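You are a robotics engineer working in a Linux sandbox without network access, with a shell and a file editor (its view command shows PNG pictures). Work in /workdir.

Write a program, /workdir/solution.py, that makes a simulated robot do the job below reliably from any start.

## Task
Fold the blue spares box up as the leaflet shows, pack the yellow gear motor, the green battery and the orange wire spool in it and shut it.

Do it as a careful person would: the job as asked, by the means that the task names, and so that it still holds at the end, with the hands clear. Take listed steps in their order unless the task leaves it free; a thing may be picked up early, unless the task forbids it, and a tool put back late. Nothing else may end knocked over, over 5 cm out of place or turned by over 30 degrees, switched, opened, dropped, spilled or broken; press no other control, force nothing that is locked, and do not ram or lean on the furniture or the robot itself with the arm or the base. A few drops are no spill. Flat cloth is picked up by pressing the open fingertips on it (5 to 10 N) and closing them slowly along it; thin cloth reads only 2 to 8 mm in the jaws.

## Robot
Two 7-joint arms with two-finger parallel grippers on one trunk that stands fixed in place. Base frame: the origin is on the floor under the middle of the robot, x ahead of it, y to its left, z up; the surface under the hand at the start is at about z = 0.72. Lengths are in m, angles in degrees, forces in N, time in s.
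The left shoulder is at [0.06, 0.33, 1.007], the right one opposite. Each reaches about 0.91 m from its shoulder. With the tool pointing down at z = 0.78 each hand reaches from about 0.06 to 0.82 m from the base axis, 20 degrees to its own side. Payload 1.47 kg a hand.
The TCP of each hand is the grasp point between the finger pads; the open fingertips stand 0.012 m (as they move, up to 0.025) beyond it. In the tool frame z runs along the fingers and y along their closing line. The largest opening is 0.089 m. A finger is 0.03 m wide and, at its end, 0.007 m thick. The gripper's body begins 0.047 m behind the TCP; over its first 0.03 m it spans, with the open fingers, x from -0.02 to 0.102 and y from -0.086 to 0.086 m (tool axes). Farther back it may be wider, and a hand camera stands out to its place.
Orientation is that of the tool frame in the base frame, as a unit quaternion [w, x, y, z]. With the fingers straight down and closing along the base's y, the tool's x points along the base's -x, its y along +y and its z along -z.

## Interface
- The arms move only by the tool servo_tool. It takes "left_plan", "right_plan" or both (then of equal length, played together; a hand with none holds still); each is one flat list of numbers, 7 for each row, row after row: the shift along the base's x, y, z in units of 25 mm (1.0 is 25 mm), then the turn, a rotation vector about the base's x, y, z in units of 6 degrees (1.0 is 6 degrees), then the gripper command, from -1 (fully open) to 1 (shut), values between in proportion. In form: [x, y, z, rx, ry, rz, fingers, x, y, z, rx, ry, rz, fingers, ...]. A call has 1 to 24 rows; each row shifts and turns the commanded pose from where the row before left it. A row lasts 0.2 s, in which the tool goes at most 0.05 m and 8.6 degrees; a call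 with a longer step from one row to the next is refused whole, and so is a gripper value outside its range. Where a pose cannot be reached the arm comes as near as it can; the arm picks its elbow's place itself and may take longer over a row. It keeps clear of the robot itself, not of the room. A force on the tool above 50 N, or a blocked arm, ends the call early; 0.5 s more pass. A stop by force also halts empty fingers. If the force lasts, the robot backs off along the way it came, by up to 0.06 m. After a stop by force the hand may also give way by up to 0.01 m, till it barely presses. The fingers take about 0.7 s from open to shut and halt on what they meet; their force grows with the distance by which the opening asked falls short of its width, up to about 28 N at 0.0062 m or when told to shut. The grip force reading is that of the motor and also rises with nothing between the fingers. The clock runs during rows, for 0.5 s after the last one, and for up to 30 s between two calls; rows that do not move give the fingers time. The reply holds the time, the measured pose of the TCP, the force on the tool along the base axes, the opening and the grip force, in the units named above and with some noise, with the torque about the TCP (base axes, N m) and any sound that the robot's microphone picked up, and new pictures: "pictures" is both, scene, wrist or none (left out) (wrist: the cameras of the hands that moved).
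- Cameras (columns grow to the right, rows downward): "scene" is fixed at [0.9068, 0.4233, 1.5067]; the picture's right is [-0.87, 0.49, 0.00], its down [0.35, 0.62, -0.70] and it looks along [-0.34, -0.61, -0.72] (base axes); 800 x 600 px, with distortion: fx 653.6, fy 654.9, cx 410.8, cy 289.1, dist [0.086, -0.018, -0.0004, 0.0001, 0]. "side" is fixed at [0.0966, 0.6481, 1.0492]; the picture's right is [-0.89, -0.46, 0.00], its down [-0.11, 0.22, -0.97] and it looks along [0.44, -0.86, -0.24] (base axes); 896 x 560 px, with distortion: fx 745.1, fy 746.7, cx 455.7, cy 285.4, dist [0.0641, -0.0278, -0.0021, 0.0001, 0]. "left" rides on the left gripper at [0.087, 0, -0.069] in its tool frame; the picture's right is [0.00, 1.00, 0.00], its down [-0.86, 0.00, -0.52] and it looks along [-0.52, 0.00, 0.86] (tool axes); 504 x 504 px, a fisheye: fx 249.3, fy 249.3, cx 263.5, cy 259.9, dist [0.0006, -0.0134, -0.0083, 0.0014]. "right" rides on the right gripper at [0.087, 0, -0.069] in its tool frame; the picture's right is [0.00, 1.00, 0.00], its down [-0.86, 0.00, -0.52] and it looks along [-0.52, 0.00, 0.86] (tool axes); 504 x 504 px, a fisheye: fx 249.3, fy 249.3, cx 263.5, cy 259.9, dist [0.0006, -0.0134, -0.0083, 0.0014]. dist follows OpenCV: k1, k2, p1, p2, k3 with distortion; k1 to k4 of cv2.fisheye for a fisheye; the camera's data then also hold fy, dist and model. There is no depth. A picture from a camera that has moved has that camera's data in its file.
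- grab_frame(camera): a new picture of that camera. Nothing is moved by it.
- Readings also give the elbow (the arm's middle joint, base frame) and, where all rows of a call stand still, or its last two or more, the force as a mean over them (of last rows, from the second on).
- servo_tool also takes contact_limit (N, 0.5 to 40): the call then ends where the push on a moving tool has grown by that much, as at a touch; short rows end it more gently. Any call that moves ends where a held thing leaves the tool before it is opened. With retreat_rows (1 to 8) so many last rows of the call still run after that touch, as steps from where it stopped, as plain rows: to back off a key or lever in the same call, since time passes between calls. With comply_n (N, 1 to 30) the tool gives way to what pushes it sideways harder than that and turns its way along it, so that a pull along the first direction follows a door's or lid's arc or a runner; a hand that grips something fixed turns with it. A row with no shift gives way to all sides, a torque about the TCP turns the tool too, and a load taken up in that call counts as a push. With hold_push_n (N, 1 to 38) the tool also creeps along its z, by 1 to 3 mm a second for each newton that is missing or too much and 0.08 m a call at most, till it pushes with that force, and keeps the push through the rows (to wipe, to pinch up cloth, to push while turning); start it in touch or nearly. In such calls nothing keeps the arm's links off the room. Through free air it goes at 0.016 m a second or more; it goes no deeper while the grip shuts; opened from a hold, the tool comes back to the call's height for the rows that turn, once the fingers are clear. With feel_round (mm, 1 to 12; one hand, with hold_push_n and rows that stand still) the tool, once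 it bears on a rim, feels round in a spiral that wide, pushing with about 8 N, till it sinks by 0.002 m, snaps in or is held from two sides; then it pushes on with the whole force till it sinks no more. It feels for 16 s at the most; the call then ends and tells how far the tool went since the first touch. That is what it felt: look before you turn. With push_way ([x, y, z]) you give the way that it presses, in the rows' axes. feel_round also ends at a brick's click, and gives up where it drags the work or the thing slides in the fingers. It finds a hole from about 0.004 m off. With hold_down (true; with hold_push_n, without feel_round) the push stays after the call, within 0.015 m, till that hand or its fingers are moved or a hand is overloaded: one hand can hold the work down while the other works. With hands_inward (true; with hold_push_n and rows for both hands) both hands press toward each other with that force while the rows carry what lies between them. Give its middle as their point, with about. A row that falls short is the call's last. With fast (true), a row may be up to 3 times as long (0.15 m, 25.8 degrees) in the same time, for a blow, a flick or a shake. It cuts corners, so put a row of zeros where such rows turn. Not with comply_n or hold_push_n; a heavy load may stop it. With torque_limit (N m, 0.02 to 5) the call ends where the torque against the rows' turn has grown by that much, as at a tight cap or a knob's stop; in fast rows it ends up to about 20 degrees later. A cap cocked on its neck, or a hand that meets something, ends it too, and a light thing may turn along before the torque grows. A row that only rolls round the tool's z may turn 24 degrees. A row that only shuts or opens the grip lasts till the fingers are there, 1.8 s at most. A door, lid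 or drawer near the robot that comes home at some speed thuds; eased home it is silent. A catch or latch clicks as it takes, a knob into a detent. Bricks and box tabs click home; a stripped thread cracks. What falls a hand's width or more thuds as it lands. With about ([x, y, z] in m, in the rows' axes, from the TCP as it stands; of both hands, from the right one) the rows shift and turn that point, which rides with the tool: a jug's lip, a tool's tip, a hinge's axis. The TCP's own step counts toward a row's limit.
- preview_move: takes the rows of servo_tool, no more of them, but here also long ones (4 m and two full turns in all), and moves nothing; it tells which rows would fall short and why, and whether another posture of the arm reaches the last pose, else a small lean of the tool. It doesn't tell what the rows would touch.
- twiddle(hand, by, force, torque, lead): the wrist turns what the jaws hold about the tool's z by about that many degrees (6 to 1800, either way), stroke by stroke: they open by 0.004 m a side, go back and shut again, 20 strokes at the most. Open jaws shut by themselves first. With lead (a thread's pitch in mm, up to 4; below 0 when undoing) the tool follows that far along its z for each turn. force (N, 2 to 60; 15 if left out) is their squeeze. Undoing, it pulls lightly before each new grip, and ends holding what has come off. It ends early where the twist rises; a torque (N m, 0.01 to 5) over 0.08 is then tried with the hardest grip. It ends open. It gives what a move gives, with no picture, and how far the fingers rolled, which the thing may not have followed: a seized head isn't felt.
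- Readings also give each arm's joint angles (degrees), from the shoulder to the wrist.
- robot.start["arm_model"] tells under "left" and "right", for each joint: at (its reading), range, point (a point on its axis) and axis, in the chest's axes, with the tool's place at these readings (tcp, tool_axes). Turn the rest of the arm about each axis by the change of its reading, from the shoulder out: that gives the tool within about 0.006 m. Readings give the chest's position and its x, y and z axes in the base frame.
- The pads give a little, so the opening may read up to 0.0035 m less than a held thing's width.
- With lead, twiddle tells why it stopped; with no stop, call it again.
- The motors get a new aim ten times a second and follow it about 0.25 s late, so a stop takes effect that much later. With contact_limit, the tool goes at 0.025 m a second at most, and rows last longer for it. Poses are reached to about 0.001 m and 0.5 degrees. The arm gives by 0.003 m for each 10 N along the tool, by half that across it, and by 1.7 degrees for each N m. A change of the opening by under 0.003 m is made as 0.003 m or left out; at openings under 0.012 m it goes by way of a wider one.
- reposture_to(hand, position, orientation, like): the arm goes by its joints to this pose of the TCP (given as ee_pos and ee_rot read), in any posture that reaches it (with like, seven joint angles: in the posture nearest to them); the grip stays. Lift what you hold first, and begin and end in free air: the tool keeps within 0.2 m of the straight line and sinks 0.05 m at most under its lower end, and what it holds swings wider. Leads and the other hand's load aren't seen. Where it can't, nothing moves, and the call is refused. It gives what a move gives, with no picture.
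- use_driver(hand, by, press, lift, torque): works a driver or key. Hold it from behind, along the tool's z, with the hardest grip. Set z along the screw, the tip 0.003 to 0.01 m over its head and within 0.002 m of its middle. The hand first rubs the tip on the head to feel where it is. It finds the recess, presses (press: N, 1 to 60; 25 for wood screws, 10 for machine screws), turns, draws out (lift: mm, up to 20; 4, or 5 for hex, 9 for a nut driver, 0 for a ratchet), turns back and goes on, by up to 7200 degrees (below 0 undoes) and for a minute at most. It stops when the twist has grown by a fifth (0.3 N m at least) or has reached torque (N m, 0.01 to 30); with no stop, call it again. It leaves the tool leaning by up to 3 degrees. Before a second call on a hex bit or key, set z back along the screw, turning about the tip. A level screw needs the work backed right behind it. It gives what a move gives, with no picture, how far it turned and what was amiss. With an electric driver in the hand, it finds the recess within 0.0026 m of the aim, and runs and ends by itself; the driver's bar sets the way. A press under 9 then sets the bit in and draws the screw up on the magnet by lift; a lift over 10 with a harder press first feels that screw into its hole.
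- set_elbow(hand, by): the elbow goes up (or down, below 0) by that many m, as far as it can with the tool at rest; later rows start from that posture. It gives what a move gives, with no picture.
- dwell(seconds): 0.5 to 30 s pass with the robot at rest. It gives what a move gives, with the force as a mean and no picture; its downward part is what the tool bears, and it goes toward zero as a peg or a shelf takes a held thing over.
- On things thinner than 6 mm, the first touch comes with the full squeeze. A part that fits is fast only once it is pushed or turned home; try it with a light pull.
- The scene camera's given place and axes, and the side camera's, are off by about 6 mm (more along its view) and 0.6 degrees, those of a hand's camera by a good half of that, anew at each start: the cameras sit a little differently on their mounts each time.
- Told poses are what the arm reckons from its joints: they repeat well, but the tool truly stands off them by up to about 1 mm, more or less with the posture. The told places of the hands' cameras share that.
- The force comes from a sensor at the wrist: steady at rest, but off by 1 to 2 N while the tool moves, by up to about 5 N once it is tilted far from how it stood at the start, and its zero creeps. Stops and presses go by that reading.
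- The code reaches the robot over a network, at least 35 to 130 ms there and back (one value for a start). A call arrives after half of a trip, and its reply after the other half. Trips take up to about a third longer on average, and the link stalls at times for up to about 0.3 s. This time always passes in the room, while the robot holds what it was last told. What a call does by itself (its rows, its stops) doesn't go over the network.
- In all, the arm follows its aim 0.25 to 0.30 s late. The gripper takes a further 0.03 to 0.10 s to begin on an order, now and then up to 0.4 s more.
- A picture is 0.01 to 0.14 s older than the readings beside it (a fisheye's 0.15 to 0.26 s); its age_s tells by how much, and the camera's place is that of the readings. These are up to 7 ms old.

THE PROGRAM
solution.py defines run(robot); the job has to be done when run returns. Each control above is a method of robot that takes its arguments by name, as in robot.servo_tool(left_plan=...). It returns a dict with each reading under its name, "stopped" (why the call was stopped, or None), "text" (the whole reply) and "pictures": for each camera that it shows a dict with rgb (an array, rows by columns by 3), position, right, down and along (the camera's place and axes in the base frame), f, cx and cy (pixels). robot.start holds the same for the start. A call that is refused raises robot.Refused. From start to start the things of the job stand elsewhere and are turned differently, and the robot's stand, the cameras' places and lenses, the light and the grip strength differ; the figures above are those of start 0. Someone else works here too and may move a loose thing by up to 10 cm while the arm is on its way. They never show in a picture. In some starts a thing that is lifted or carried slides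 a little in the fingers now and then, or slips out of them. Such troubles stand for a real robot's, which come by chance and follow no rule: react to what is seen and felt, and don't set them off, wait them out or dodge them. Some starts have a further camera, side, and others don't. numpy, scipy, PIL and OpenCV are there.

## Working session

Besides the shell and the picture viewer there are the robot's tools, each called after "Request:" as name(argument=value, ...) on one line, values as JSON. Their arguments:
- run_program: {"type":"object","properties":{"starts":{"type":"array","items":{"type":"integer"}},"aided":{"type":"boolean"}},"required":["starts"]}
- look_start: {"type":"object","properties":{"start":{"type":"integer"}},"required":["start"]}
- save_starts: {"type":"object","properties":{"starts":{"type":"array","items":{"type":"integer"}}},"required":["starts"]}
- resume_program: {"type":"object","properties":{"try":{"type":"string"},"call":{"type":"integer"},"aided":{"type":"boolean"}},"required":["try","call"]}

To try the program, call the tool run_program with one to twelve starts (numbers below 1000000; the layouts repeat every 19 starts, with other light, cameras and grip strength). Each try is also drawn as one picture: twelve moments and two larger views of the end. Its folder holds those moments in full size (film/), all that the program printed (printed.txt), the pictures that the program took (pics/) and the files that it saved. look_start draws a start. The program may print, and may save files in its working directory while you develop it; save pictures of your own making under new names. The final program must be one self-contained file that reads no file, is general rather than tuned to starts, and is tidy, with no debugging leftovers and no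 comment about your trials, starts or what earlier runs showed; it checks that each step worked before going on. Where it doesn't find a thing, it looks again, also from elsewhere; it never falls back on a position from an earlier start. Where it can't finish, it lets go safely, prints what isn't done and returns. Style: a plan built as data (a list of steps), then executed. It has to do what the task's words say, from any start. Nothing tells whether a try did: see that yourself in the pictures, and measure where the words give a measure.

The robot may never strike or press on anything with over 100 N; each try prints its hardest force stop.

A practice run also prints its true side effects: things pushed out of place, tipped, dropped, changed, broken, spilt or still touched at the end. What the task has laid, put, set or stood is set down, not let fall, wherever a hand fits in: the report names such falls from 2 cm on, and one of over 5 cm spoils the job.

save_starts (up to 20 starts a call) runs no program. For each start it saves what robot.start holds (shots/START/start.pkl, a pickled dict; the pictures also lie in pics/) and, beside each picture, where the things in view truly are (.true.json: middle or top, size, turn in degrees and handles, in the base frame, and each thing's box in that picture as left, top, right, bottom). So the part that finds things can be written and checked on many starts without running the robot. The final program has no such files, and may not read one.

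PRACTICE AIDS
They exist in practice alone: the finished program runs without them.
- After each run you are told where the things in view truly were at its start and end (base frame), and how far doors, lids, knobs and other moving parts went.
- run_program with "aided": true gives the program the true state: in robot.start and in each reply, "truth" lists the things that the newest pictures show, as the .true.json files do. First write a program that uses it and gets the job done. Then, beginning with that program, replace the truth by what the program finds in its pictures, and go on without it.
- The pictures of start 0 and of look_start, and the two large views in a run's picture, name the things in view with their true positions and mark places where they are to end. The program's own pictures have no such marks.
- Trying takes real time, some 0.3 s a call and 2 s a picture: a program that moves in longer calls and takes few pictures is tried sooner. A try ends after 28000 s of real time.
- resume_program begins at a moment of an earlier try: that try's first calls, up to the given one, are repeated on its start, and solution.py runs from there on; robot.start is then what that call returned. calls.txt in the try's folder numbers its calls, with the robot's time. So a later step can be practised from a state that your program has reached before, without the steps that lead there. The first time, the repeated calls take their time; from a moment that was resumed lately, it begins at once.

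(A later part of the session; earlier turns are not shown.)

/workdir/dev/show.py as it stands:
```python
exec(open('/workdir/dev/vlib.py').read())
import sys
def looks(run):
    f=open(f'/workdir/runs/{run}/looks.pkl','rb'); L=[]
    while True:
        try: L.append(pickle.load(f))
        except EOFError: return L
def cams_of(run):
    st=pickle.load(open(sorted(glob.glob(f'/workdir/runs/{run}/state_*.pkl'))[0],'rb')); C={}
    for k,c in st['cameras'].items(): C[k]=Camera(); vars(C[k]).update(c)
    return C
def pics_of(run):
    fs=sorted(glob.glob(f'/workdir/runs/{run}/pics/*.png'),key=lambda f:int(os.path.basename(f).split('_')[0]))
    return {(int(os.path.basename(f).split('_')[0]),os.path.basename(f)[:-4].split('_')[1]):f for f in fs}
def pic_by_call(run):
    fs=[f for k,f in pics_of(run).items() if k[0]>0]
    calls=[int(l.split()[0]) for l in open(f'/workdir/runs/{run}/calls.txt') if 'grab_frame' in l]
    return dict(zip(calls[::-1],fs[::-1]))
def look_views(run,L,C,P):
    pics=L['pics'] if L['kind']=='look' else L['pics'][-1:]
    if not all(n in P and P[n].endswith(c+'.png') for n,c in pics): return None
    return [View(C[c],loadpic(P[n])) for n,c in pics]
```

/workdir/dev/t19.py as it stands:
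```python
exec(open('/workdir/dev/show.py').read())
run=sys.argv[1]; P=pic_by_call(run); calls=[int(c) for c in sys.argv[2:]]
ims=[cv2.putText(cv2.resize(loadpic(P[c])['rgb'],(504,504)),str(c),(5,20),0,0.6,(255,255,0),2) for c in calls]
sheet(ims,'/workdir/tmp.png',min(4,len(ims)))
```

View /workdir/tmp.png

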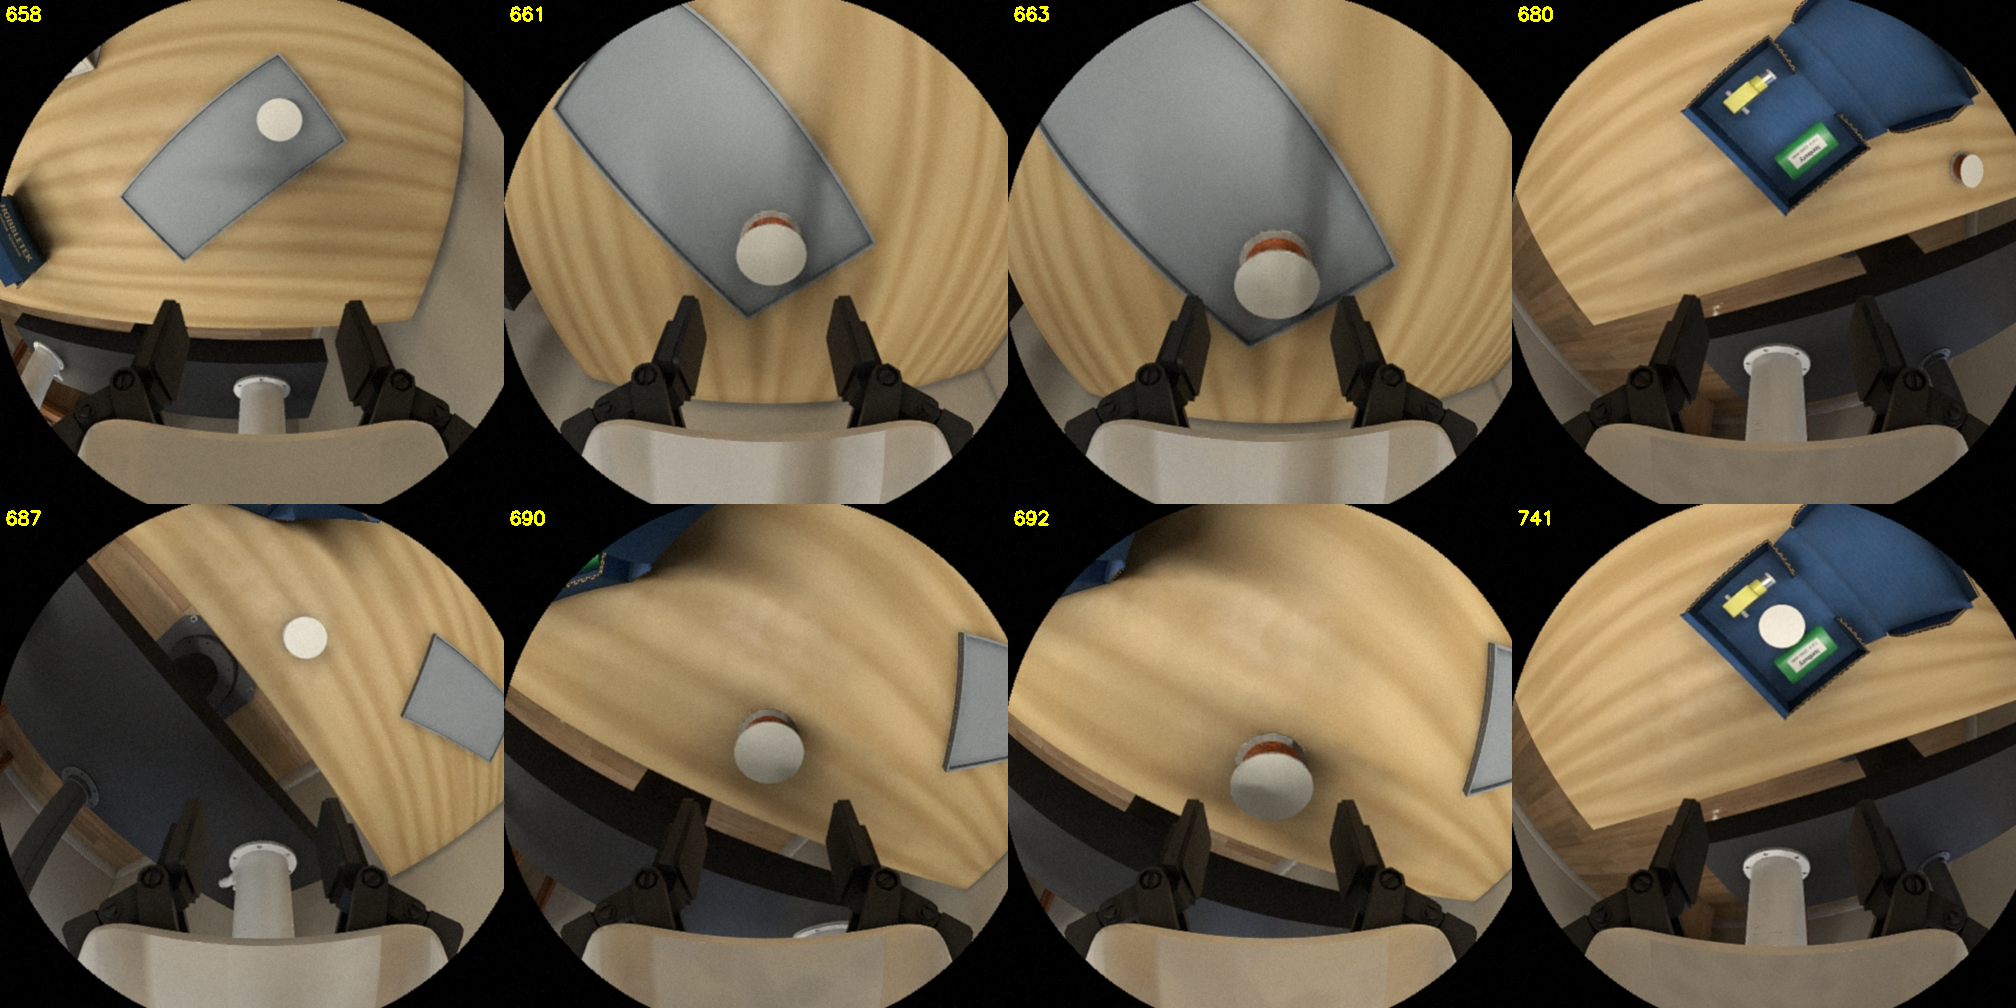

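```bash
cd /workdir && for s in 4 15 10 17; do echo == $s; grep -B1 -A9 "STEP roll" runs/055_start$s/log.txt | cut -c1-200; n=$(grep "STEP roll" runs/055_start$s/log.txt | awk '{print $1}'); m=$(grep -A9 "STEP roll" runs/055_start$s/log.txt | grep crew | head -1 | awk '{print $1}'); awk -v m=$m '$1>=m+22 && $1<=m+46' runs/055_start$s/trace.txt; done
```

```text
== 4
 274   479   look [534.2  77.4 720.1  20.5] err[-0.5 -2.4  0.1  0.5] [469  50] RS 89/90? RFE 90/54 RBE 90/99? LS 86/87 LFE 92/89 LBE 88/100?
 274   479 STEP roll the front wall over and lock it
 277   486   over left [143   0] [ 13  19   0 114  35  57 146]
 284   497   crew right   merit [0.9] [ 0.3 -0.4 -0.9]  hold F [-0.3 -1.  35.3]
 309   542    !! stopped in row 19 (right hand): the force on the tool passed its limit at 55 N (the readings are from after the stop); the commanded pose is
 318   555   look [535.4  78.9 720.1  20.2] err[-0.5 -2.   0.1  0.3] [463  12] RS 89/84? RFE 90/82 RBE 90/99? LS 86/84 LFE 92/89 LBE 88/100? FW 53/50 WT 39/28 IW 16/17
 318   555 PRINT roll the front wall over and lock it: the right arm was stopped: stopped in row 19 (right hand): the force on the tool passed its limit at 55 N (the readings are from after the stop);
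 318   555   slide None 5.6s
 321   571   over left [144   2] [ 13  18   0 113  34  59 147]
 328   582   crew right   merit [0.9] [ 0.4 -0.4 -0.9]  hold F [-0.5 -1.4 36.3]
 353   621   look [536.4  78.7 720.1  20.2] err[ 0.2 -1.7  0.1 -0.1] [525  39] RS 89/84? RFE 90/82 RBE 90/99? LS 86/84 LFE 92/89 LBE 88/100 FW 52/50 WT 56/28 IW -3/17
306 530.8 r 4 c-[46.8 -0.5 72.5] c+[76.8 -0.5 73.3] F[ 4.3 -2.1  2.5] g0.0 
307 532.3 r 4 c-[39.2 -0.4 77.2] c+[69.2 -0.3 78. ] F[ 3.5 -2.   2.1] g0.0 
308 537.7 r 24 c-[-19.7   0.3  59.3] c+[10.3  0.4 60.1] F[ 5.2 -3.7  6.2] g0.0 
309 542.1 r 24 c-[-54.2   7.8  45. ] c+[-24.2   7.4  46.5] F[ 0.6 -2.3  4.5] g0.0 STOP
310 543.5 r 4 c-[505.8  57.3 827.8] c+[515.9  29.  829.3] F[ 0.2 -0.2 -0.4] g0.0 
311 544.6 l 2 c-[533.3  98.1 739.8] c+[505.9 110.5 739.3] F[-0.3 -0.1 -0.3] g0.0 
312 546.2 l 5 c-[533.6  98.  830.4] c+[506.2 110.4 829.9] F[-0.1  0.2  0.2] g0.0 
320 570.8 l 2 c-[-86.3  39.2 123. ] c+[-107.6   18.1  123. ] F[-0.1 -0.   0.2] g0.0 
322 572.3 l 3 c-[-87.3  38.7  56.7] c+[-108.4   17.4   56.6] F[ 0.3 -0.1  0.2] g0.0 
323 574.7 l 9 c-[-86.9  38.1  12.2] c+[-108.    16.8   12.2] F[-0.3 -0.2 -0.2] g0.0 
324 576.5 l 7 c-[-87.   38.9   5.4] c+[-108.1   17.5    5.3] F[-0.3 -0.2  0.6] g0.0 STOP
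325 577.9 l 4 c-[-86.6  39.1   3.8] c+[-107.8   17.8    3.7] F[-3.7 -3.4 13.3] g0.0 
326 579.4 l 4 c-[-86.4  39.2   3.5] c+[-107.6   17.9    3.2] F[-3.9 -4.6 26.2] g0.0 
327 580.8 l 4 c-[-86.5  39.4   3.7] c+[-107.6   18.2    3.3] F[-0.8 -3.3 34.9] g0.0 
328 582.2 l 4 c-[-86.4  39.5   3.9] c+[-107.6   18.2    3.3] F[-0.5 -1.4 36.3] g0.0 
330 586.1 r 2 c-[ 94.7  -0.7 123. ] c+[124.7  -0.6 123.6] F[ 0.7  0.1 -0.1] g0.0 
== 15
 257   437   look [526.8 199.6 721.1  99.3] err[-0.3 -2.8  1.1  0.2] [727   8] RS 89/90 RFE 93/88 RBE 82/98 LS 88/87 LFE 94/90 LBE 96/99
 257   437 STEP roll the front wall over and lock it
 260   442   over right [157   2] [ 55  35   1  93 -39  35 -13]
 267   454   crew left  mirror merit [0.5] [ 0.5  0.  -0.9]  hold F [-0.3  0.7 34.2]
 291   496    !! stopped in row 21 (left hand): the force on the tool passed its limit at 58 N (the readings are from after the stop); the commanded pose is 
 300   505   look [528.2 202.  721.1  99.4] err[-0.3 -2.8  1.1 -0.1] [659  31] RS 89/92 RFE 93/88 RBE 82/98 LS 88/87 LFE 94/91? LBE 96/99 FW 56/51? WT 41/48 IW 7/3
 300   505 PRINT roll the front wall over and lock it: the left arm was stopped: stopped in row 21 (left hand): the force on the tool passed its limit at 58 N (the readings are from after the stop); t
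 300   505   slide ((0, 'left', 1), 8, array([568.2, 122. , 721.1,  39.4]), array([0.5, 0.5, 0.7, 0.9, 0.3, 0.5, 0.3, 1. , 1. , 0.4, 0.6])) 3.4s
 304   519   over left [202  52] [  5   5   0 127   0  47  15]
 316   536   look [568.6 122.2 721.1  39.8] err[ 0.2 -2.2  1.1  0.5] [622   6] RS 89/90? RFE 93/88? RBE 82/98? LS 88/87 LFE 94/90 LBE 96/98 FW 56/51 WT 41/48 IW 7/3
 319   541   over left [189  41] [  8  14   1 120  39  50 -22]
289 486.0 l 4 c-[41.6 -0.3 76.7] c+[71.6 -0.3 77.7] F[ 3.  -1.3  2.1] g0.0 
290 491.4 l 24 c-[-17.9  -0.4  59.6] c+[12.1 -0.5 60.7] F[ 4.7 -0.5  3.5] g0.0 
291 496.1 l 24 c-[-45.1   0.2  39.4] c+[-15.2   0.1  41.8] F[-0.1 -0.8  5.5] g0.0 STOP
292 497.5 l 4 c-[535.  243.8 826.6] c+[564.5 248.8 828.8] F[-0.1 -0.1 -0.4] g0.0 
293 498.6 r 2 c-[499.7 205.1 740.1] c+[494.9 234.7 740.7] F[ 0.1 -0.1  0.2] g0.0 
294 500.2 r 5 c-[499.  204.6 830.2] c+[494.1 234.2 830.7] F[-2.2 -0.9 -2. ] g0.0 
303 518.9 l 2 c-[  1.  -15.2 125.6] c+[  1.   14.8 125.8] F[ 0.2 -0.2 -0.4] g34.0 
305 520.2 l 3 c-[ -0.4 -15.4  55.7] c+[-0.4 14.6 55.7] F[-0.1  0.   0.4] g34.0 
306 522.4 l 8 c-[ -0.5 -14.7  17.5] c+[-0.4 15.3 17.5] F[-0.3  0.2  0. ] g34.0 
307 524.4 l 5 c-[ -0.5 -14.8  17.6] c+[-0.5 15.2 17.4] F[-0.1 -0.  -0.1] g2.8 
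308 528.6 l 14 c-[-139.6 -104.3   17.9] c+[-113.7  -89.2   17.7] F[0.8 0.9 2.8] g2.8 
309 530.2 l 3 c-[621.5 184.5 738. ] c+[640.6 161.4 738.2] F[-0.  -0.1  0.7] g34.0 
310 531.8 l 5 c-[621.2 184.4 846.2] c+[640.3 161.3 846.4] F[0.  0.3 0.3] g34.0 
== 10
 291   504   look [571.2 128.2 720.2  46.8] err[ 0.4 -2.8  0.2 -0.1] [741   8] RS 90/90? RFE 91/86? RBE 90/100 LS 86/88 LFE 93/87 LBE 90/99
 291   504 STEP roll the front wall over and lock it
 294   509   over left [221  20] [  9  13   1 124  43  44 -19]
 301   520   crew right   merit [0.5] [ 0.4 -0.4 -0.9]  hold F [-0.2 -0.5 34.4]
 347   591   look [574.1 128.8 720.2  48.7] err[ 0.4 -2.7  0.2 -0.1] [700   2] RS 90/90? RFE 91/87? RBE 90/100 LS 86/87 LFE 93/87 LBE 90/98 FW 56/51 WT 50/56 IW 50/43
 347   591 PRINT roll the front wall over and lock it: the inner wall does not go home
 347   591   slide ((0, 'left', 0), 6, array([454.1, 128.8, 720.2,   3.7]), array([ 0.9,  0.5,  0.6,  0.8, -0. ,  0.5,  1. ,  1. ,  1. ,  1. ,  0.8])) 5.2s
 351   608   over left [139  10] [ 16  28  -2  97   1  53 151]
 363   626   look [454.  128.9 720.2   3.6] err[ 1.  -1.7  0.2 -0.2] [651   9] RS 90/90 RFE 91/87 RBE 90/100? LS 86/87 LFE 93/87 LBE 90/98? FW 56/51 WT 50/56 IW 50/43
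 366   632   over left [126   0] [  8  11   1 124  28  64 131]
 373   643   crew right   merit [0.9] [ 0.4 -0.4 -0.9]  hold F [ 1.2 -0.4 35.1]
323 553.3 r 4 c-[45.6  0.5 72.4] c+[75.6  0.4 73.2] F[ 2.5 -0.1  0.9] g0.0 
324 554.7 r 4 c-[37.2  0.5 74.9] c+[67.2  0.5 75.7] F[ 2.3 -0.1  1. ] g0.0 
325 560.2 r 24 c-[-17.3   1.6  60.7] c+[12.7  1.5 61.7] F[ 4.5 -2.4  5.1] g0.0 
326 565.6 r 24 c-[-56.9   3.1   7.4] c+[-26.9   3.3   8. ] F[-3.8 -0.1  5.2] g0.0 
327 566.4 r 1 c-[-56.8   3.1   7.4] c+[-26.8   3.2   8. ] F[-3.6  0.   5.3] g0.0 
328 568.0 r 5 c-[-55.9   2.9   7.5] c+[-25.9   3.1   7.9] F[-7.5 -2.8  7. ] g0.0 
329 569.4 r 4 c-[-54.9   3.1   7.4] c+[-24.9   3.3   7.8] F[-9.3 -2.9  8.3] g0.0 
330 570.8 r 4 c-[-54.1   2.8   7.3] c+[-24.1   3.1   7.6] F[-11.9  -5.3  10.3] g0.0 
331 572.2 r 4 c-[-54.    3.2   7.5] c+[-24.    3.5   7.7] F[-14.1  -5.4  11.7] g0.0 
332 573.6 r 4 c-[-53.3   3.7   7.7] c+[-23.3   4.1   7.8] F[-17.   -5.9  13.1] g0.0 
333 575.0 r 4 c-[-52.8   4.2   7.7] c+[-22.8   4.6   7.7] F[-19.1  -6.2  14.3] g0.0 
334 576.6 r 5 c-[-52.2   4.6   7.7] c+[-22.3   5.1   7.7] F[-21.3  -6.7  15.8] g0.0 
335 578.0 r 4 c-[-51.6   5.4   7.6] c+[-21.6   5.9   7.4] F[-23.5  -7.8  17.5] g0.0 
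336 579.6 r 5 c-[-51.2   5.7   7.8] c+[-21.2   6.3   7.6] F[-26.   -7.4  18.6] g0.0 
337 581.2 r 5 c-[574.9  70.1 818.1] c+[596.7  49.5 818.9] F[0.1 0.  0.2] g0.0 
338 582.2 l 2 c-[524.7 138.8 724.1] c+[554.7 139.8 724.5] F[ 1.8 -3.2 11. ] g0.0 
339 583.8 l 5 c-[520.8 141.1 822.5] c+[550.8 142.1 822.6] F[-0.2  0.1 -0. ] g0.0 
340 584.8 l 2 c-[520.2 140.9 830.4] c+[550.2 141.8 830.5] F[-0.1  0.1 -0.3] g0.0 
342 587.5 r 2 c-[575.4  70.  829.5] c+[597.2  49.4 830.2] F[ 0.3 -0.1  0.1] g0.0 
== 17
 298   509   look [ 418.7  244.6  720.5 -158.2] err[-0.5  0.5  0.5  0.1] [591   6] LS 89/87 LFE 90/88 LBE 89/96? RS 89/90? RFE 89/87 RBE 96/98?
 298   509 STEP roll the front wall over and lock it
 298   509   slide ((1, 'left', 1), 22, array([498.7, 204.6, 720.5,  36.8]), array([0.9, 0.3, 0.5, 0.6, 0.2, 0.3, 0.4, 1. , 1. , 0.9, 0.5])) 6.6s
 302   523   over left [237  11] [  8   3   0 132   0  43 118]
 315   543   look [499.2 203.1 720.5  37.3] err[-0.4 -3.9  0.5  0. ] [531   5] LS 89/87 LFE 90/88 LBE 89/96? RS 89/90? RFE 89/87? RBE 96/97
 318   550   over left [144   2] [ -7   4   7 134  38  52 145]
 325   561   crew right   merit [0.9] [ 0.4 -0.4 -0.9]  hold F [-0.4 -1.2 35.3]
 360   622    !! stopped in row 4 (right hand): the arm was blocked; the commanded pose is now the measured one
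 369   634   look [501.1 204.3 720.5  38.5] err[ 0.3 -3.1  0.5  0.3] [409  23] LS 89/87 LFE 90/89 LBE 89/96? RS 89/90? RFE 89/87? RBE 96/97 FW 77/51 WT 95/56 IW 107/38
 369   634 PRINT roll the front wall over and lock it: the right arm was stopped: stopped in row 4 (right hand): the arm was blocked; the commanded pose is now the measured one
 369   634   slide None 6.7s
347 594.8 r 4 c-[44.7  0.3 72.6] c+[74.7  0.3 73.3] F[2.6 0.7 0.5] g0.0 
348 600.3 r 24 c-[-19.6   1.3  59.6] c+[10.4  1.2 60.3] F[ 4.6 -2.   4.7] g0.0 
349 605.7 r 24 c-[-57.5   1.7   8.2] c+[-27.6   1.7   8.7] F[-3.7  0.3  4.9] g0.0 
350 606.5 r 1 c-[-57.4   1.7   8.2] c+[-27.4   1.8   8.7] F[-3.6  0.3  4.9] g0.0 
351 608.2 r 5 c-[-56.4   1.6   8.4] c+[-26.4   1.8   8.7] F[-7.3  0.8  3.5] g0.0 
352 609.6 r 4 c-[-55.    1.6   8.5] c+[-25.    1.8   8.8] F[-8.6 -0.5  5.2] g0.0 
353 611.0 r 4 c-[-54.8   1.6   8.5] c+[-24.8   1.9   8.7] F[-10.2  -0.1   5.9] g0.0 
354 612.5 r 4 c-[-54.7   1.5   8.7] c+[-24.7   1.9   8.7] F[-13.1  -1.3   7.3] g0.0 
355 613.9 r 4 c-[-54.3   1.5   8.5] c+[-24.3   2.    8.5] F[-15.7  -1.4   8.4] g0.0 
356 615.3 r 4 c-[-53.8   1.9   8.7] c+[-23.8   2.4   8.5] F[-17.6  -0.4   9. ] g0.0 
357 616.8 r 4 c-[-53.4   1.7   8.9] c+[-23.4   2.2   8.6] F[-20.5  -0.3   9.9] g0.0 
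358 618.2 r 4 c-[-52.8   1.8   9. ] c+[-22.8   2.4   8.7] F[-22.3  -1.2  11.3] g0.0 
359 619.6 r 4 c-[-52.2   2.    8.8] c+[-22.2   2.7   8.4] F[-24.1  -2.   12.6] g0.0 
360 621.6 r 4 c-[-53.5   2.2   9.4] c+[-23.5   3.    8.9] F[-26.6  -3.1  15.2] g0.0 STOP
361 623.4 r 5 c-[476.2 168.5 830.4] c+[494.9 145.1 829.9] F[ 0.5  0.1 -0. ] g0.0 
362 624.4 l 2 c-[482.7 220.4 725.2] c+[452.9 224.1 725. ] F[ 1.1 -1.2  4.4] g0.0 
363 626.0 l 5 c-[480.7 221.2 828.1] c+[451.  225.1 828. ] F[-0.1 -0.1 -0.1] g0.0 
371 651.2 l 2 c-[-86.1  39.2 109.9] c+[-107.3   18.   109.8] F[ 0.1 -0.1 -0.1] g0.0 
```

```bash
cd /workdir && for s in 9 14 1 6 7 13 16; do echo == $s; grep -B1 "STEP roll" runs/055_start$s/log.txt | head -1 | cut -c30-200; m=$(grep -A30 "STEP roll" runs/055_start$s/log.txt | grep -B30 -m1 "click" | grep crew | tail -1 | awk '{print $1}'); grep -A30 "STEP roll" runs/055_start$s/log.txt | grep -m1 click; awk -v m=$m '$1>=m+22 && $1<=m+50 && $3!="" ' runs/055_start$s/trace.txt | awk '$4==24{f=1} f' | head -16 | cut -c1-90; done
```

```text
== 9
0.4  720.2 -159.1] err[-0.2 -0.6  0.2 -0.1] [653   0] LS 90/90 LFE 93/89 LBE 91/98? RS 92/88? RFE 92/88 RBE 93/99
 354   633    >> heard: click, click
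340 608.2 r 24 c-[-21.3   0.1  57. ] c+[ 8.7  0.1 57.9] F[ 5.1 -1.   3.1] g0.0 
341 613.6 r 24 c-[-58.1  -0.    6.2] c+[-28.1   0.1   6.9] F[-3.1 -0.6  4.1] g0.0 
342 614.5 r 1 c-[-58.1  -0.    6.3] c+[-28.1   0.    6.9] F[-3.1 -0.8  4.1] g0.0 
343 616.1 r 5 c-[-55.2  -0.2   6.4] c+[-25.2  -0.1   6.9] F[-6.6 -0.2  3. ] g0.0 
344 617.5 r 4 c-[-54.9  -0.4   6.6] c+[-24.9  -0.2   6.9] F[-10.   -0.4   2.9] g0.0 
345 619.0 r 4 c-[-54.7  -0.5   6.6] c+[-24.7  -0.1   6.7] F[-13.1  -0.    3. ] g0.0 
346 620.4 r 4 c-[-54.1  -0.5   6.9] c+[-24.1  -0.1   7. ] F[-16.    0.5   3.1] g0.0 
347 621.9 r 4 c-[-53.2  -0.4   6.8] c+[-23.2   0.1   6.7] F[-18.3   1.3   3.8] g0.0 
348 623.5 r 5 c-[-50.3  -0.    7.1] c+[-20.3   0.4   7. ] F[-18.8   1.2   5.8] g0.0 
349 625.1 r 5 c-[-48.5   0.    7.1] c+[-18.6   0.5   7. ] F[-18.8   0.2   6.7] g0.0 
350 626.6 r 4 c-[-46.8   0.2   7. ] c+[-16.8   0.7   6.9] F[-19.5  -0.4   8.3] g0.0 
351 628.0 r 4 c-[-44.5   0.2   7. ] c+[-14.5   0.8   6.9] F[-20.3  -0.7   9.6] g0.0 
352 629.5 r 4 c-[-41.    0.3   6.3] c+[-11.    0.8   6.2] F[-19.4  -1.   10.9] g0.0 
353 630.9 r 4 c-[-38.5   0.8   4.5] c+[-8.5  1.4  4.6] F[-21.1   0.7   8.8] g0.0 
354 632.6 r 5 c-[-38.4   0.7   4.5] c+[-8.4  1.4  4.4] F[-25.4   1.8   6.1] g0.0 
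355 634.2 r 5 c-[-39.3   1.3   2.5] c+[-9.3  2.   2.4] F[-20.5  -3.8  17.7] g0.0 
== 14
9.   720.2 -179.4] err[-0.7 -0.8  0.2 -0. ] [813   2] LS 95/90? LFE 91/88 LBE 88/98? RS 86/87 RFE 90/88 RBE 88/99?
 392   686    >> heard: click, click
379 663.3 r 24 c-[-26.3   1.4  53.7] c+[ 3.7  1.4 54.5] F[ 4.2 -0.5  3.4] g0.0 
380 668.5 r 23 c-[-57.7   0.7   7.8] c+[-27.7   0.9   8.2] F[-3.9  0.2  4. ] g0.0 
381 670.1 r 5 c-[-55.1   0.4   8.4] c+[-25.1   0.7   8.6] F[-7.3  0.1  3.2] g0.0 
382 671.5 r 4 c-[-54.9   0.3   8.4] c+[-24.9   0.6   8.4] F[-11.6   0.9   2.5] g0.0 
383 672.9 r 4 c-[-54.4   0.5   8.5] c+[-24.4   0.8   8.4] F[-14.4   1.    2.7] g0.0 
384 674.3 r 4 c-[-53.3   0.5   8.7] c+[-23.3   0.8   8.5] F[-17.3   2.1   2.2] g0.0 
385 675.9 r 5 c-[-52.5   0.3   8.9] c+[-22.6   0.8   8.5] F[-20.1   2.2   2.3] g0.0 
386 677.4 r 5 c-[-49.1   0.5   9.5] c+[-19.2   1.    9.1] F[-18.8   1.2   4.7] g0.0 
387 678.8 r 4 c-[-47.4   0.4   9.4] c+[-17.4   0.8   9. ] F[-19.6   1.5   5.8] g0.0 
388 680.2 r 4 c-[-46.    0.3   9.4] c+[-16.    0.9   8.9] F[-21.1   0.7   8.3] g0.0 
389 681.6 r 4 c-[-42.5   0.4   9.1] c+[-12.5   0.9   8.6] F[-21.    0.7   9.4] g0.0 
390 683.0 r 4 c-[-40.5   0.3   7.5] c+[-10.5   0.9   7.3] F[-21.3   0.2   9.4] g0.0 
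391 684.4 r 4 c-[-40.3   0.5   7.2] c+[-10.3   1.    7. ] F[-25.5   2.    7.9] g0.0 
392 685.8 r 4 c-[-38.8   0.2   7.4] c+[-8.8  0.9  7.1] F[-28.7   1.8   8.3] g0.0 
393 687.3 r 5 c-[-40.    0.7   3.1] c+[-10.    1.3   2.9] F[-24.6  -1.3  16.4] g0.0 
394 688.7 r 4 c-[399.1 113.2 722.3] c+[399.4  83.2 722.9] F[-3.5 -8.5 16.2] g0.0 
== 1
8.5  720.2 -146.1] err[-0.2 -2.7  0.2 -0.2] [584   4] LS 86/87 LFE 92/90 LBE 90/96? RS 88/90? RFE 91/87 RBE 89/98?
 425   760    >> heard: click, click
410 733.9 r 24 c-[-21.9   0.8  57.8] c+[ 8.   0.8 58.5] F[ 5.1 -1.3  3.3] g0.0 
411 739.3 r 24 c-[-57.3  -0.1   6.3] c+[-27.3  -0.1   6.8] F[-3.1  0.2  2.7] g0.0 
412 740.2 r 1 c-[-57.2  -0.1   6.3] c+[-27.2  -0.1   6.8] F[-3.1  0.3  3. ] g0.0 
413 741.8 r 5 c-[-54.9  -0.5   7. ] c+[-24.9  -0.5   7.3] F[-5.8  0.4  2.8] g0.0 
414 743.2 r 4 c-[-54.6  -0.7   7.1] c+[-24.6  -0.5   7.2] F[-9.7  1.   1.6] g0.0 
415 744.7 r 4 c-[-54.   -0.8   7.2] c+[-24.   -0.6   7.1] F[-13.3   1.8   1.1] g0.0 
416 746.1 r 4 c-[-53.6  -0.7   7.5] c+[-23.6  -0.4   7.2] F[-15.7   2.7   0.8] g0.0 
417 747.6 r 4 c-[-52.   -0.7   7.5] c+[-22.   -0.3   7.2] F[-18.3   2.9   1.4] g0.0 
418 749.2 r 5 c-[-49.7  -0.9   8.4] c+[-19.7  -0.6   8.1] F[-17.2   1.5   5. ] g0.0 
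419 750.7 r 4 c-[-47.8  -0.8   8.4] c+[-17.8  -0.4   8.1] F[-18.5   1.6   5.6] g0.0 
420 752.1 r 4 c-[-45.7  -0.7   8.2] c+[-15.7  -0.3   7.8] F[-19.4   1.1   7.1] g0.0 
421 753.6 r 4 c-[-43.7  -0.6   8.4] c+[-13.7  -0.2   7.9] F[-19.5   1.6   7.9] g0.0 
422 755.0 r 4 c-[-40.5  -0.8   7.8] c+[-10.5  -0.4   7.4] F[-19.2  -0.1  10. ] g0.0 
423 756.5 r 4 c-[-38.7  -1.    6. ] c+[-8.7 -0.6  5.9] F[-22.2   1.    7.8] g0.0 
424 757.9 r 4 c-[-38.5  -0.9   6.1] c+[-8.5 -0.4  5.8] F[-27.1   3.    6.9] g0.0 
425 759.5 r 5 c-[-39.1  -0.8   2.4] c+[-9.1 -0.3  2.2] F[-22.5  -1.3  16.6] g0.0 
== 6
4 720.1   0.5] err[ 1.1 -1.9  0.1  0.3] [676   7] RS 89/88? RFE 92/89 RBE 89/98? LS 88/89 LFE 90/87 LBE 90/98?
 374   632    >> heard: click, click
359 607.6 r 24 c-[-20.8   2.2  56.9] c+[ 9.2  2.2 57.9] F[ 5.  -1.   3.3] g0.0 
360 613.0 r 24 c-[-57.3   2.4   4.9] c+[-27.3   2.5   5.5] F[-3.1  0.   2. ] g0.0 
361 613.9 r 1 c-[-57.2   2.4   4.8] c+[-27.2   2.6   5.5] F[-3.  -0.   2.1] g0.0 
362 615.5 r 5 c-[-54.5   1.6   5.9] c+[-24.6   1.9   6.4] F[-6.1  0.6  1.8] g0.0 
363 616.9 r 4 c-[-54.2   1.4   6.1] c+[-24.2   1.7   6.4] F[-8.8 -0.2  2.2] g0.0 
364 618.3 r 4 c-[-53.6   1.6   6.1] c+[-23.6   2.    6.4] F[-12.2  -0.    2.3] g0.0 
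365 619.6 r 4 c-[-53.2   1.7   6.3] c+[-23.2   2.1   6.4] F[-14.9  -0.8   4.4] g0.0 
366 621.1 r 4 c-[-52.4   1.8   6.5] c+[-22.4   2.3   6.5] F[-17.4  -0.2   4.8] g0.0 
367 622.5 r 4 c-[-50.    1.9   6.7] c+[-20.    2.4   6.6] F[-19.6   0.5   5.7] g0.0 
368 624.1 r 5 c-[-48.2   1.9   6.6] c+[-18.2   2.4   6.5] F[-18.7  -0.8   8.1] g0.0 
369 625.5 r 4 c-[-45.9   2.2   6.3] c+[-15.9   2.8   6.2] F[-19.7  -1.2   9.4] g0.0 
370 626.9 r 4 c-[-43.1   2.4   6.3] c+[-13.1   3.    6.3] F[-19.6  -0.3   9.1] g0.0 
371 628.3 r 4 c-[-38.8   2.3   5.6] c+[-8.8  2.8  5.6] F[-17.8  -1.1  11.4] g0.0 
372 629.9 r 5 c-[-38.4   3.2   2.2] c+[-8.4  3.7  2.3] F[-14.7  -2.8  16.8] g0.0 
373 630.9 l 2 c-[490.5  42.9 724.6] c+[469.   63.9 724.2] F[-0.  -3.5  8.3] g0.0 
374 632.5 l 5 c-[489.2  46.8 824.9] c+[467.8  67.9 824.8] F[ 0.2 -0.1  0.1] g0.0 
== 7
3.7  720.  -154.4] err[-0.7 -1.1  0.  -0. ] [700   2] RS 90/90? RFE 91/89 RBE 88/99 LS 88/88 LFE 93/88 LBE 88/98?
 407   727    >> heard: click, click
393 702.8 r 24 c-[-20.9   0.6  58.1] c+[ 9.1  0.5 58.9] F[ 4.6 -2.1  3.9] g0.0 
394 708.3 r 24 c-[-57.4   1.    6.9] c+[-27.4   1.1   7.5] F[-3.4  0.1  3.4] g0.0 
395 709.2 r 1 c-[-57.3   1.    6.9] c+[-27.3   1.    7.5] F[-3.3  0.1  3.5] g0.0 
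396 710.9 r 5 c-[-55.4   0.9   7. ] c+[-25.5   1.    7.4] F[-6.5  0.8  2.5] g0.0 
397 712.4 r 4 c-[-54.9   0.6   7.1] c+[-24.9   0.8   7.5] F[-8.   0.1  3.8] g0.0 
398 713.9 r 4 c-[-54.6   0.4   7.2] c+[-24.7   0.7   7.6] F[-11.2   0.5   4.6] g0.0 
399 715.3 r 4 c-[-54.3   0.6   7.2] c+[-24.3   1.    7.4] F[-13.   -0.5   6.2] g0.0 
400 716.8 r 4 c-[-54.1   0.5   7.2] c+[-24.1   1.    7.2] F[-16.1   0.1   6.9] g0.0 
401 718.3 r 4 c-[-53.4   0.7   7.4] c+[-23.4   1.2   7.4] F[-19.3   0.5   7.6] g0.0 
402 719.8 r 4 c-[-53.    0.6   7.3] c+[-23.    1.2   7.3] F[-20.9  -0.7   9.3] g0.0 
403 721.3 r 4 c-[-52.    1.    7.5] c+[-22.    1.6   7.3] F[-23.1  -0.2  10. ] g0.0 
404 723.0 r 5 c-[-48.4   1.3   7.4] c+[-18.4   1.9   7.4] F[-22.   -2.   12.4] g0.0 
405 724.5 r 4 c-[-45.7   1.2   7.3] c+[-15.7   1.8   7.1] F[-23.   -1.9  13.7] g0.0 
406 725.9 r 4 c-[-43.8   1.3   7.2] c+[-13.8   2.    7. ] F[-23.8  -2.9  15.4] g0.0 
407 727.4 r 4 c-[-38.4   2.    4.3] c+[-8.4  2.7  4.5] F[-22.2  -1.6  13.6] g0.0 
408 729.1 r 5 c-[-38.9   2.6   2.6] c+[-8.9  3.3  2.6] F[-21.2  -4.   18.5] g0.0 
== 13
4.1  719.9 -150.8] err[ 0.1 -1.6 -0.1 -0.5] [592   1] RS 88/87? RFE 91/89 RBE 91/99 LS 90/90 LFE 93/87 LBE 90/97?
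 339   582    >> heard: click, click
324 556.4 r 24 c-[-18.2   0.6  59. ] c+[11.7  0.6 60.3] F[ 4.9 -2.3  4.8] g0.0 
325 561.8 r 24 c-[-57.4   1.7   6.7] c+[-27.5   2.    7.6] F[-4.2 -0.3  5.5] g0.0 
326 562.6 r 1 c-[-57.3   1.7   6.7] c+[-27.3   2.    7.6] F[-4.1 -0.4  5.5] g0.0 
327 564.1 r 5 c-[-56.4   1.7   6.7] c+[-26.4   2.    7.4] F[-7.9 -1.4  6. ] g0.0 
328 565.5 r 4 c-[-54.7   1.8   6.6] c+[-24.7   2.2   7.3] F[-9.5 -3.8  8.3] g0.0 
329 566.9 r 4 c-[-54.6   2.1   6.6] c+[-24.6   2.4   7.3] F[-11.4  -4.6   9.9] g0.0 
330 568.3 r 4 c-[-54.2   2.2   6.9] c+[-24.2   2.6   7.4] F[-14.4  -6.3  12.1] g0.0 
331 569.7 r 4 c-[-53.7   2.5   6.8] c+[-23.7   3.    7.2] F[-17.1  -6.   13.4] g0.0 
332 571.1 r 4 c-[-53.4   2.5   6.9] c+[-23.4   3.1   7.3] F[-19.2  -6.3  14.8] g0.0 
333 572.5 r 4 c-[-52.    3.7   6.9] c+[-22.    4.2   7.1] F[-21.3  -6.8  16.1] g0.0 
334 574.1 r 5 c-[-52.5   4.2   6.8] c+[-22.5   4.9   7. ] F[-24.   -5.9  17. ] g0.0 
335 575.7 r 5 c-[-48.6   5.4   7. ] c+[-18.6   6.1   7.2] F[-25.1  -6.3  17.9] g0.0 
336 577.2 r 5 c-[-47.1   5.2   6.9] c+[-17.1   5.9   7.1] F[-25.   -6.3  18.7] g0.0 
337 578.6 r 4 c-[-44.3   5.9   6. ] c+[-14.3   6.6   6.1] F[-25.4  -6.2  19.3] g0.0 
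338 580.0 r 4 c-[-38.8   6.4   5.2] c+[-8.8  7.1  5.5] F[-24.   -4.5  18.6] g0.0 
339 581.6 r 5 c-[-39.    6.7   2.5] c+[-9.   7.5  2.7] F[-22.3  -4.2  18.6] g0.0 
== 16
6 720.2  21.1] err[-0.7 -1.8  0.2 -0.1] [690   2] RS 90/90? RFE 92/87 RBE 89/99? LS 89/88 LFE 94/89 LBE 87/100?
 347   617    >> heard: click, click
333 592.6 r 24 c-[-19.2   0.7  57.7] c+[10.7  0.7 58.7] F[ 4.9 -2.2  3.6] g0.0 
334 598.1 r 24 c-[-56.8   0.4   6.2] c+[-26.8   0.6   7. ] F[-2.6 -0.2  3.6] g0.0 
335 599.0 r 1 c-[-56.8   0.4   6.2] c+[-26.8   0.6   7. ] F[-2.6 -0.3  3.6] g0.0 
336 600.6 r 5 c-[-55.   -0.    6.4] c+[-25.    0.3   7. ] F[-6.4  0.9  3. ] g0.0 
337 602.1 r 4 c-[-54.2  -0.3   6.6] c+[-24.2   0.1   7.2] F[-7.5 -0.   4.2] g0.0 
338 603.6 r 4 c-[-54.2  -0.4   6.7] c+[-24.2   0.    7.1] F[-10.2  -0.2   4.9] g0.0 
339 605.0 r 4 c-[-53.9  -0.2   6.7] c+[-23.9   0.4   6.9] F[-12.4   1.7   5. ] g0.0 
340 606.5 r 4 c-[-53.5  -0.5   6.4] c+[-23.5   0.1   6.6] F[-15.5   2.3   5.4] g0.0 
341 608.0 r 4 c-[-52.8  -0.4   6.5] c+[-22.8   0.2   6.5] F[-18.2   2.3   6.1] g0.0 
342 609.4 r 4 c-[-52.7  -0.3   6.8] c+[-22.7   0.4   6.8] F[-19.7   1.6   7.1] g0.0 
343 610.9 r 4 c-[-49.6  -0.4   7.3] c+[-19.6   0.3   7.1] F[-21.1   0.9   8.3] g0.0 
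344 612.5 r 5 c-[-48.3  -0.1   6.9] c+[-18.3   0.7   6.9] F[-20.1  -0.6  10. ] g0.0 
345 614.0 r 4 c-[-46.1   0.2   6.8] c+[-16.1   0.9   6.6] F[-20.9  -1.2  11.6] g0.0 
346 615.5 r 4 c-[-42.9   0.3   6.8] c+[-12.9   1.1   6.7] F[-21.8   0.4  12.4] g0.0 
347 616.9 r 4 c-[-37.5   0.8   4. ] c+[-7.5  1.5  4.2] F[-19.5   0.3  11.7] g0.0 
348 618.6 r 5 c-[-38.3   1.1   2.5] c+[-8.4  1.7  2.6] F[-17.2  -3.8  17.9] g0.0 
```

```bash
cd /workdir && for s in 4 15 10 17; do ls runs/055_start$s/film | tr '\n' ' '; echo; done; python3 dev/t19.py 055_start4 272 273 274 316 317 318
```

```text
00_0s.png 01_34s.png 02_74s.png 03_117s.png 04_158s.png 05_226s.png 06_326s.png 07_431s.png 08_532s.png 09_617s.png 10_686s.png 11_753s.png 
00_0s.png 01_34s.png 02_72s.png 03_123s.png 04_169s.png 05_231s.png 06_294s.png 07_391s.png 08_461s.png 09_536s.png 10_621s.png 11_667s.png 
00_0s.png 01_32s.png 02_84s.png 03_127s.png 04_169s.png 05_229s.png 06_353s.png 07_459s.png 08_531s.png 09_591s.png 10_681s.png 11_703s.png 
00_0s.png 01_33s.png 02_86s.png 03_121s.png 04_174s.png 05_265s.png 06_355s.png 07_488s.png 08_543s.png 09_634s.png 10_767s.png 11_831s.png 
```

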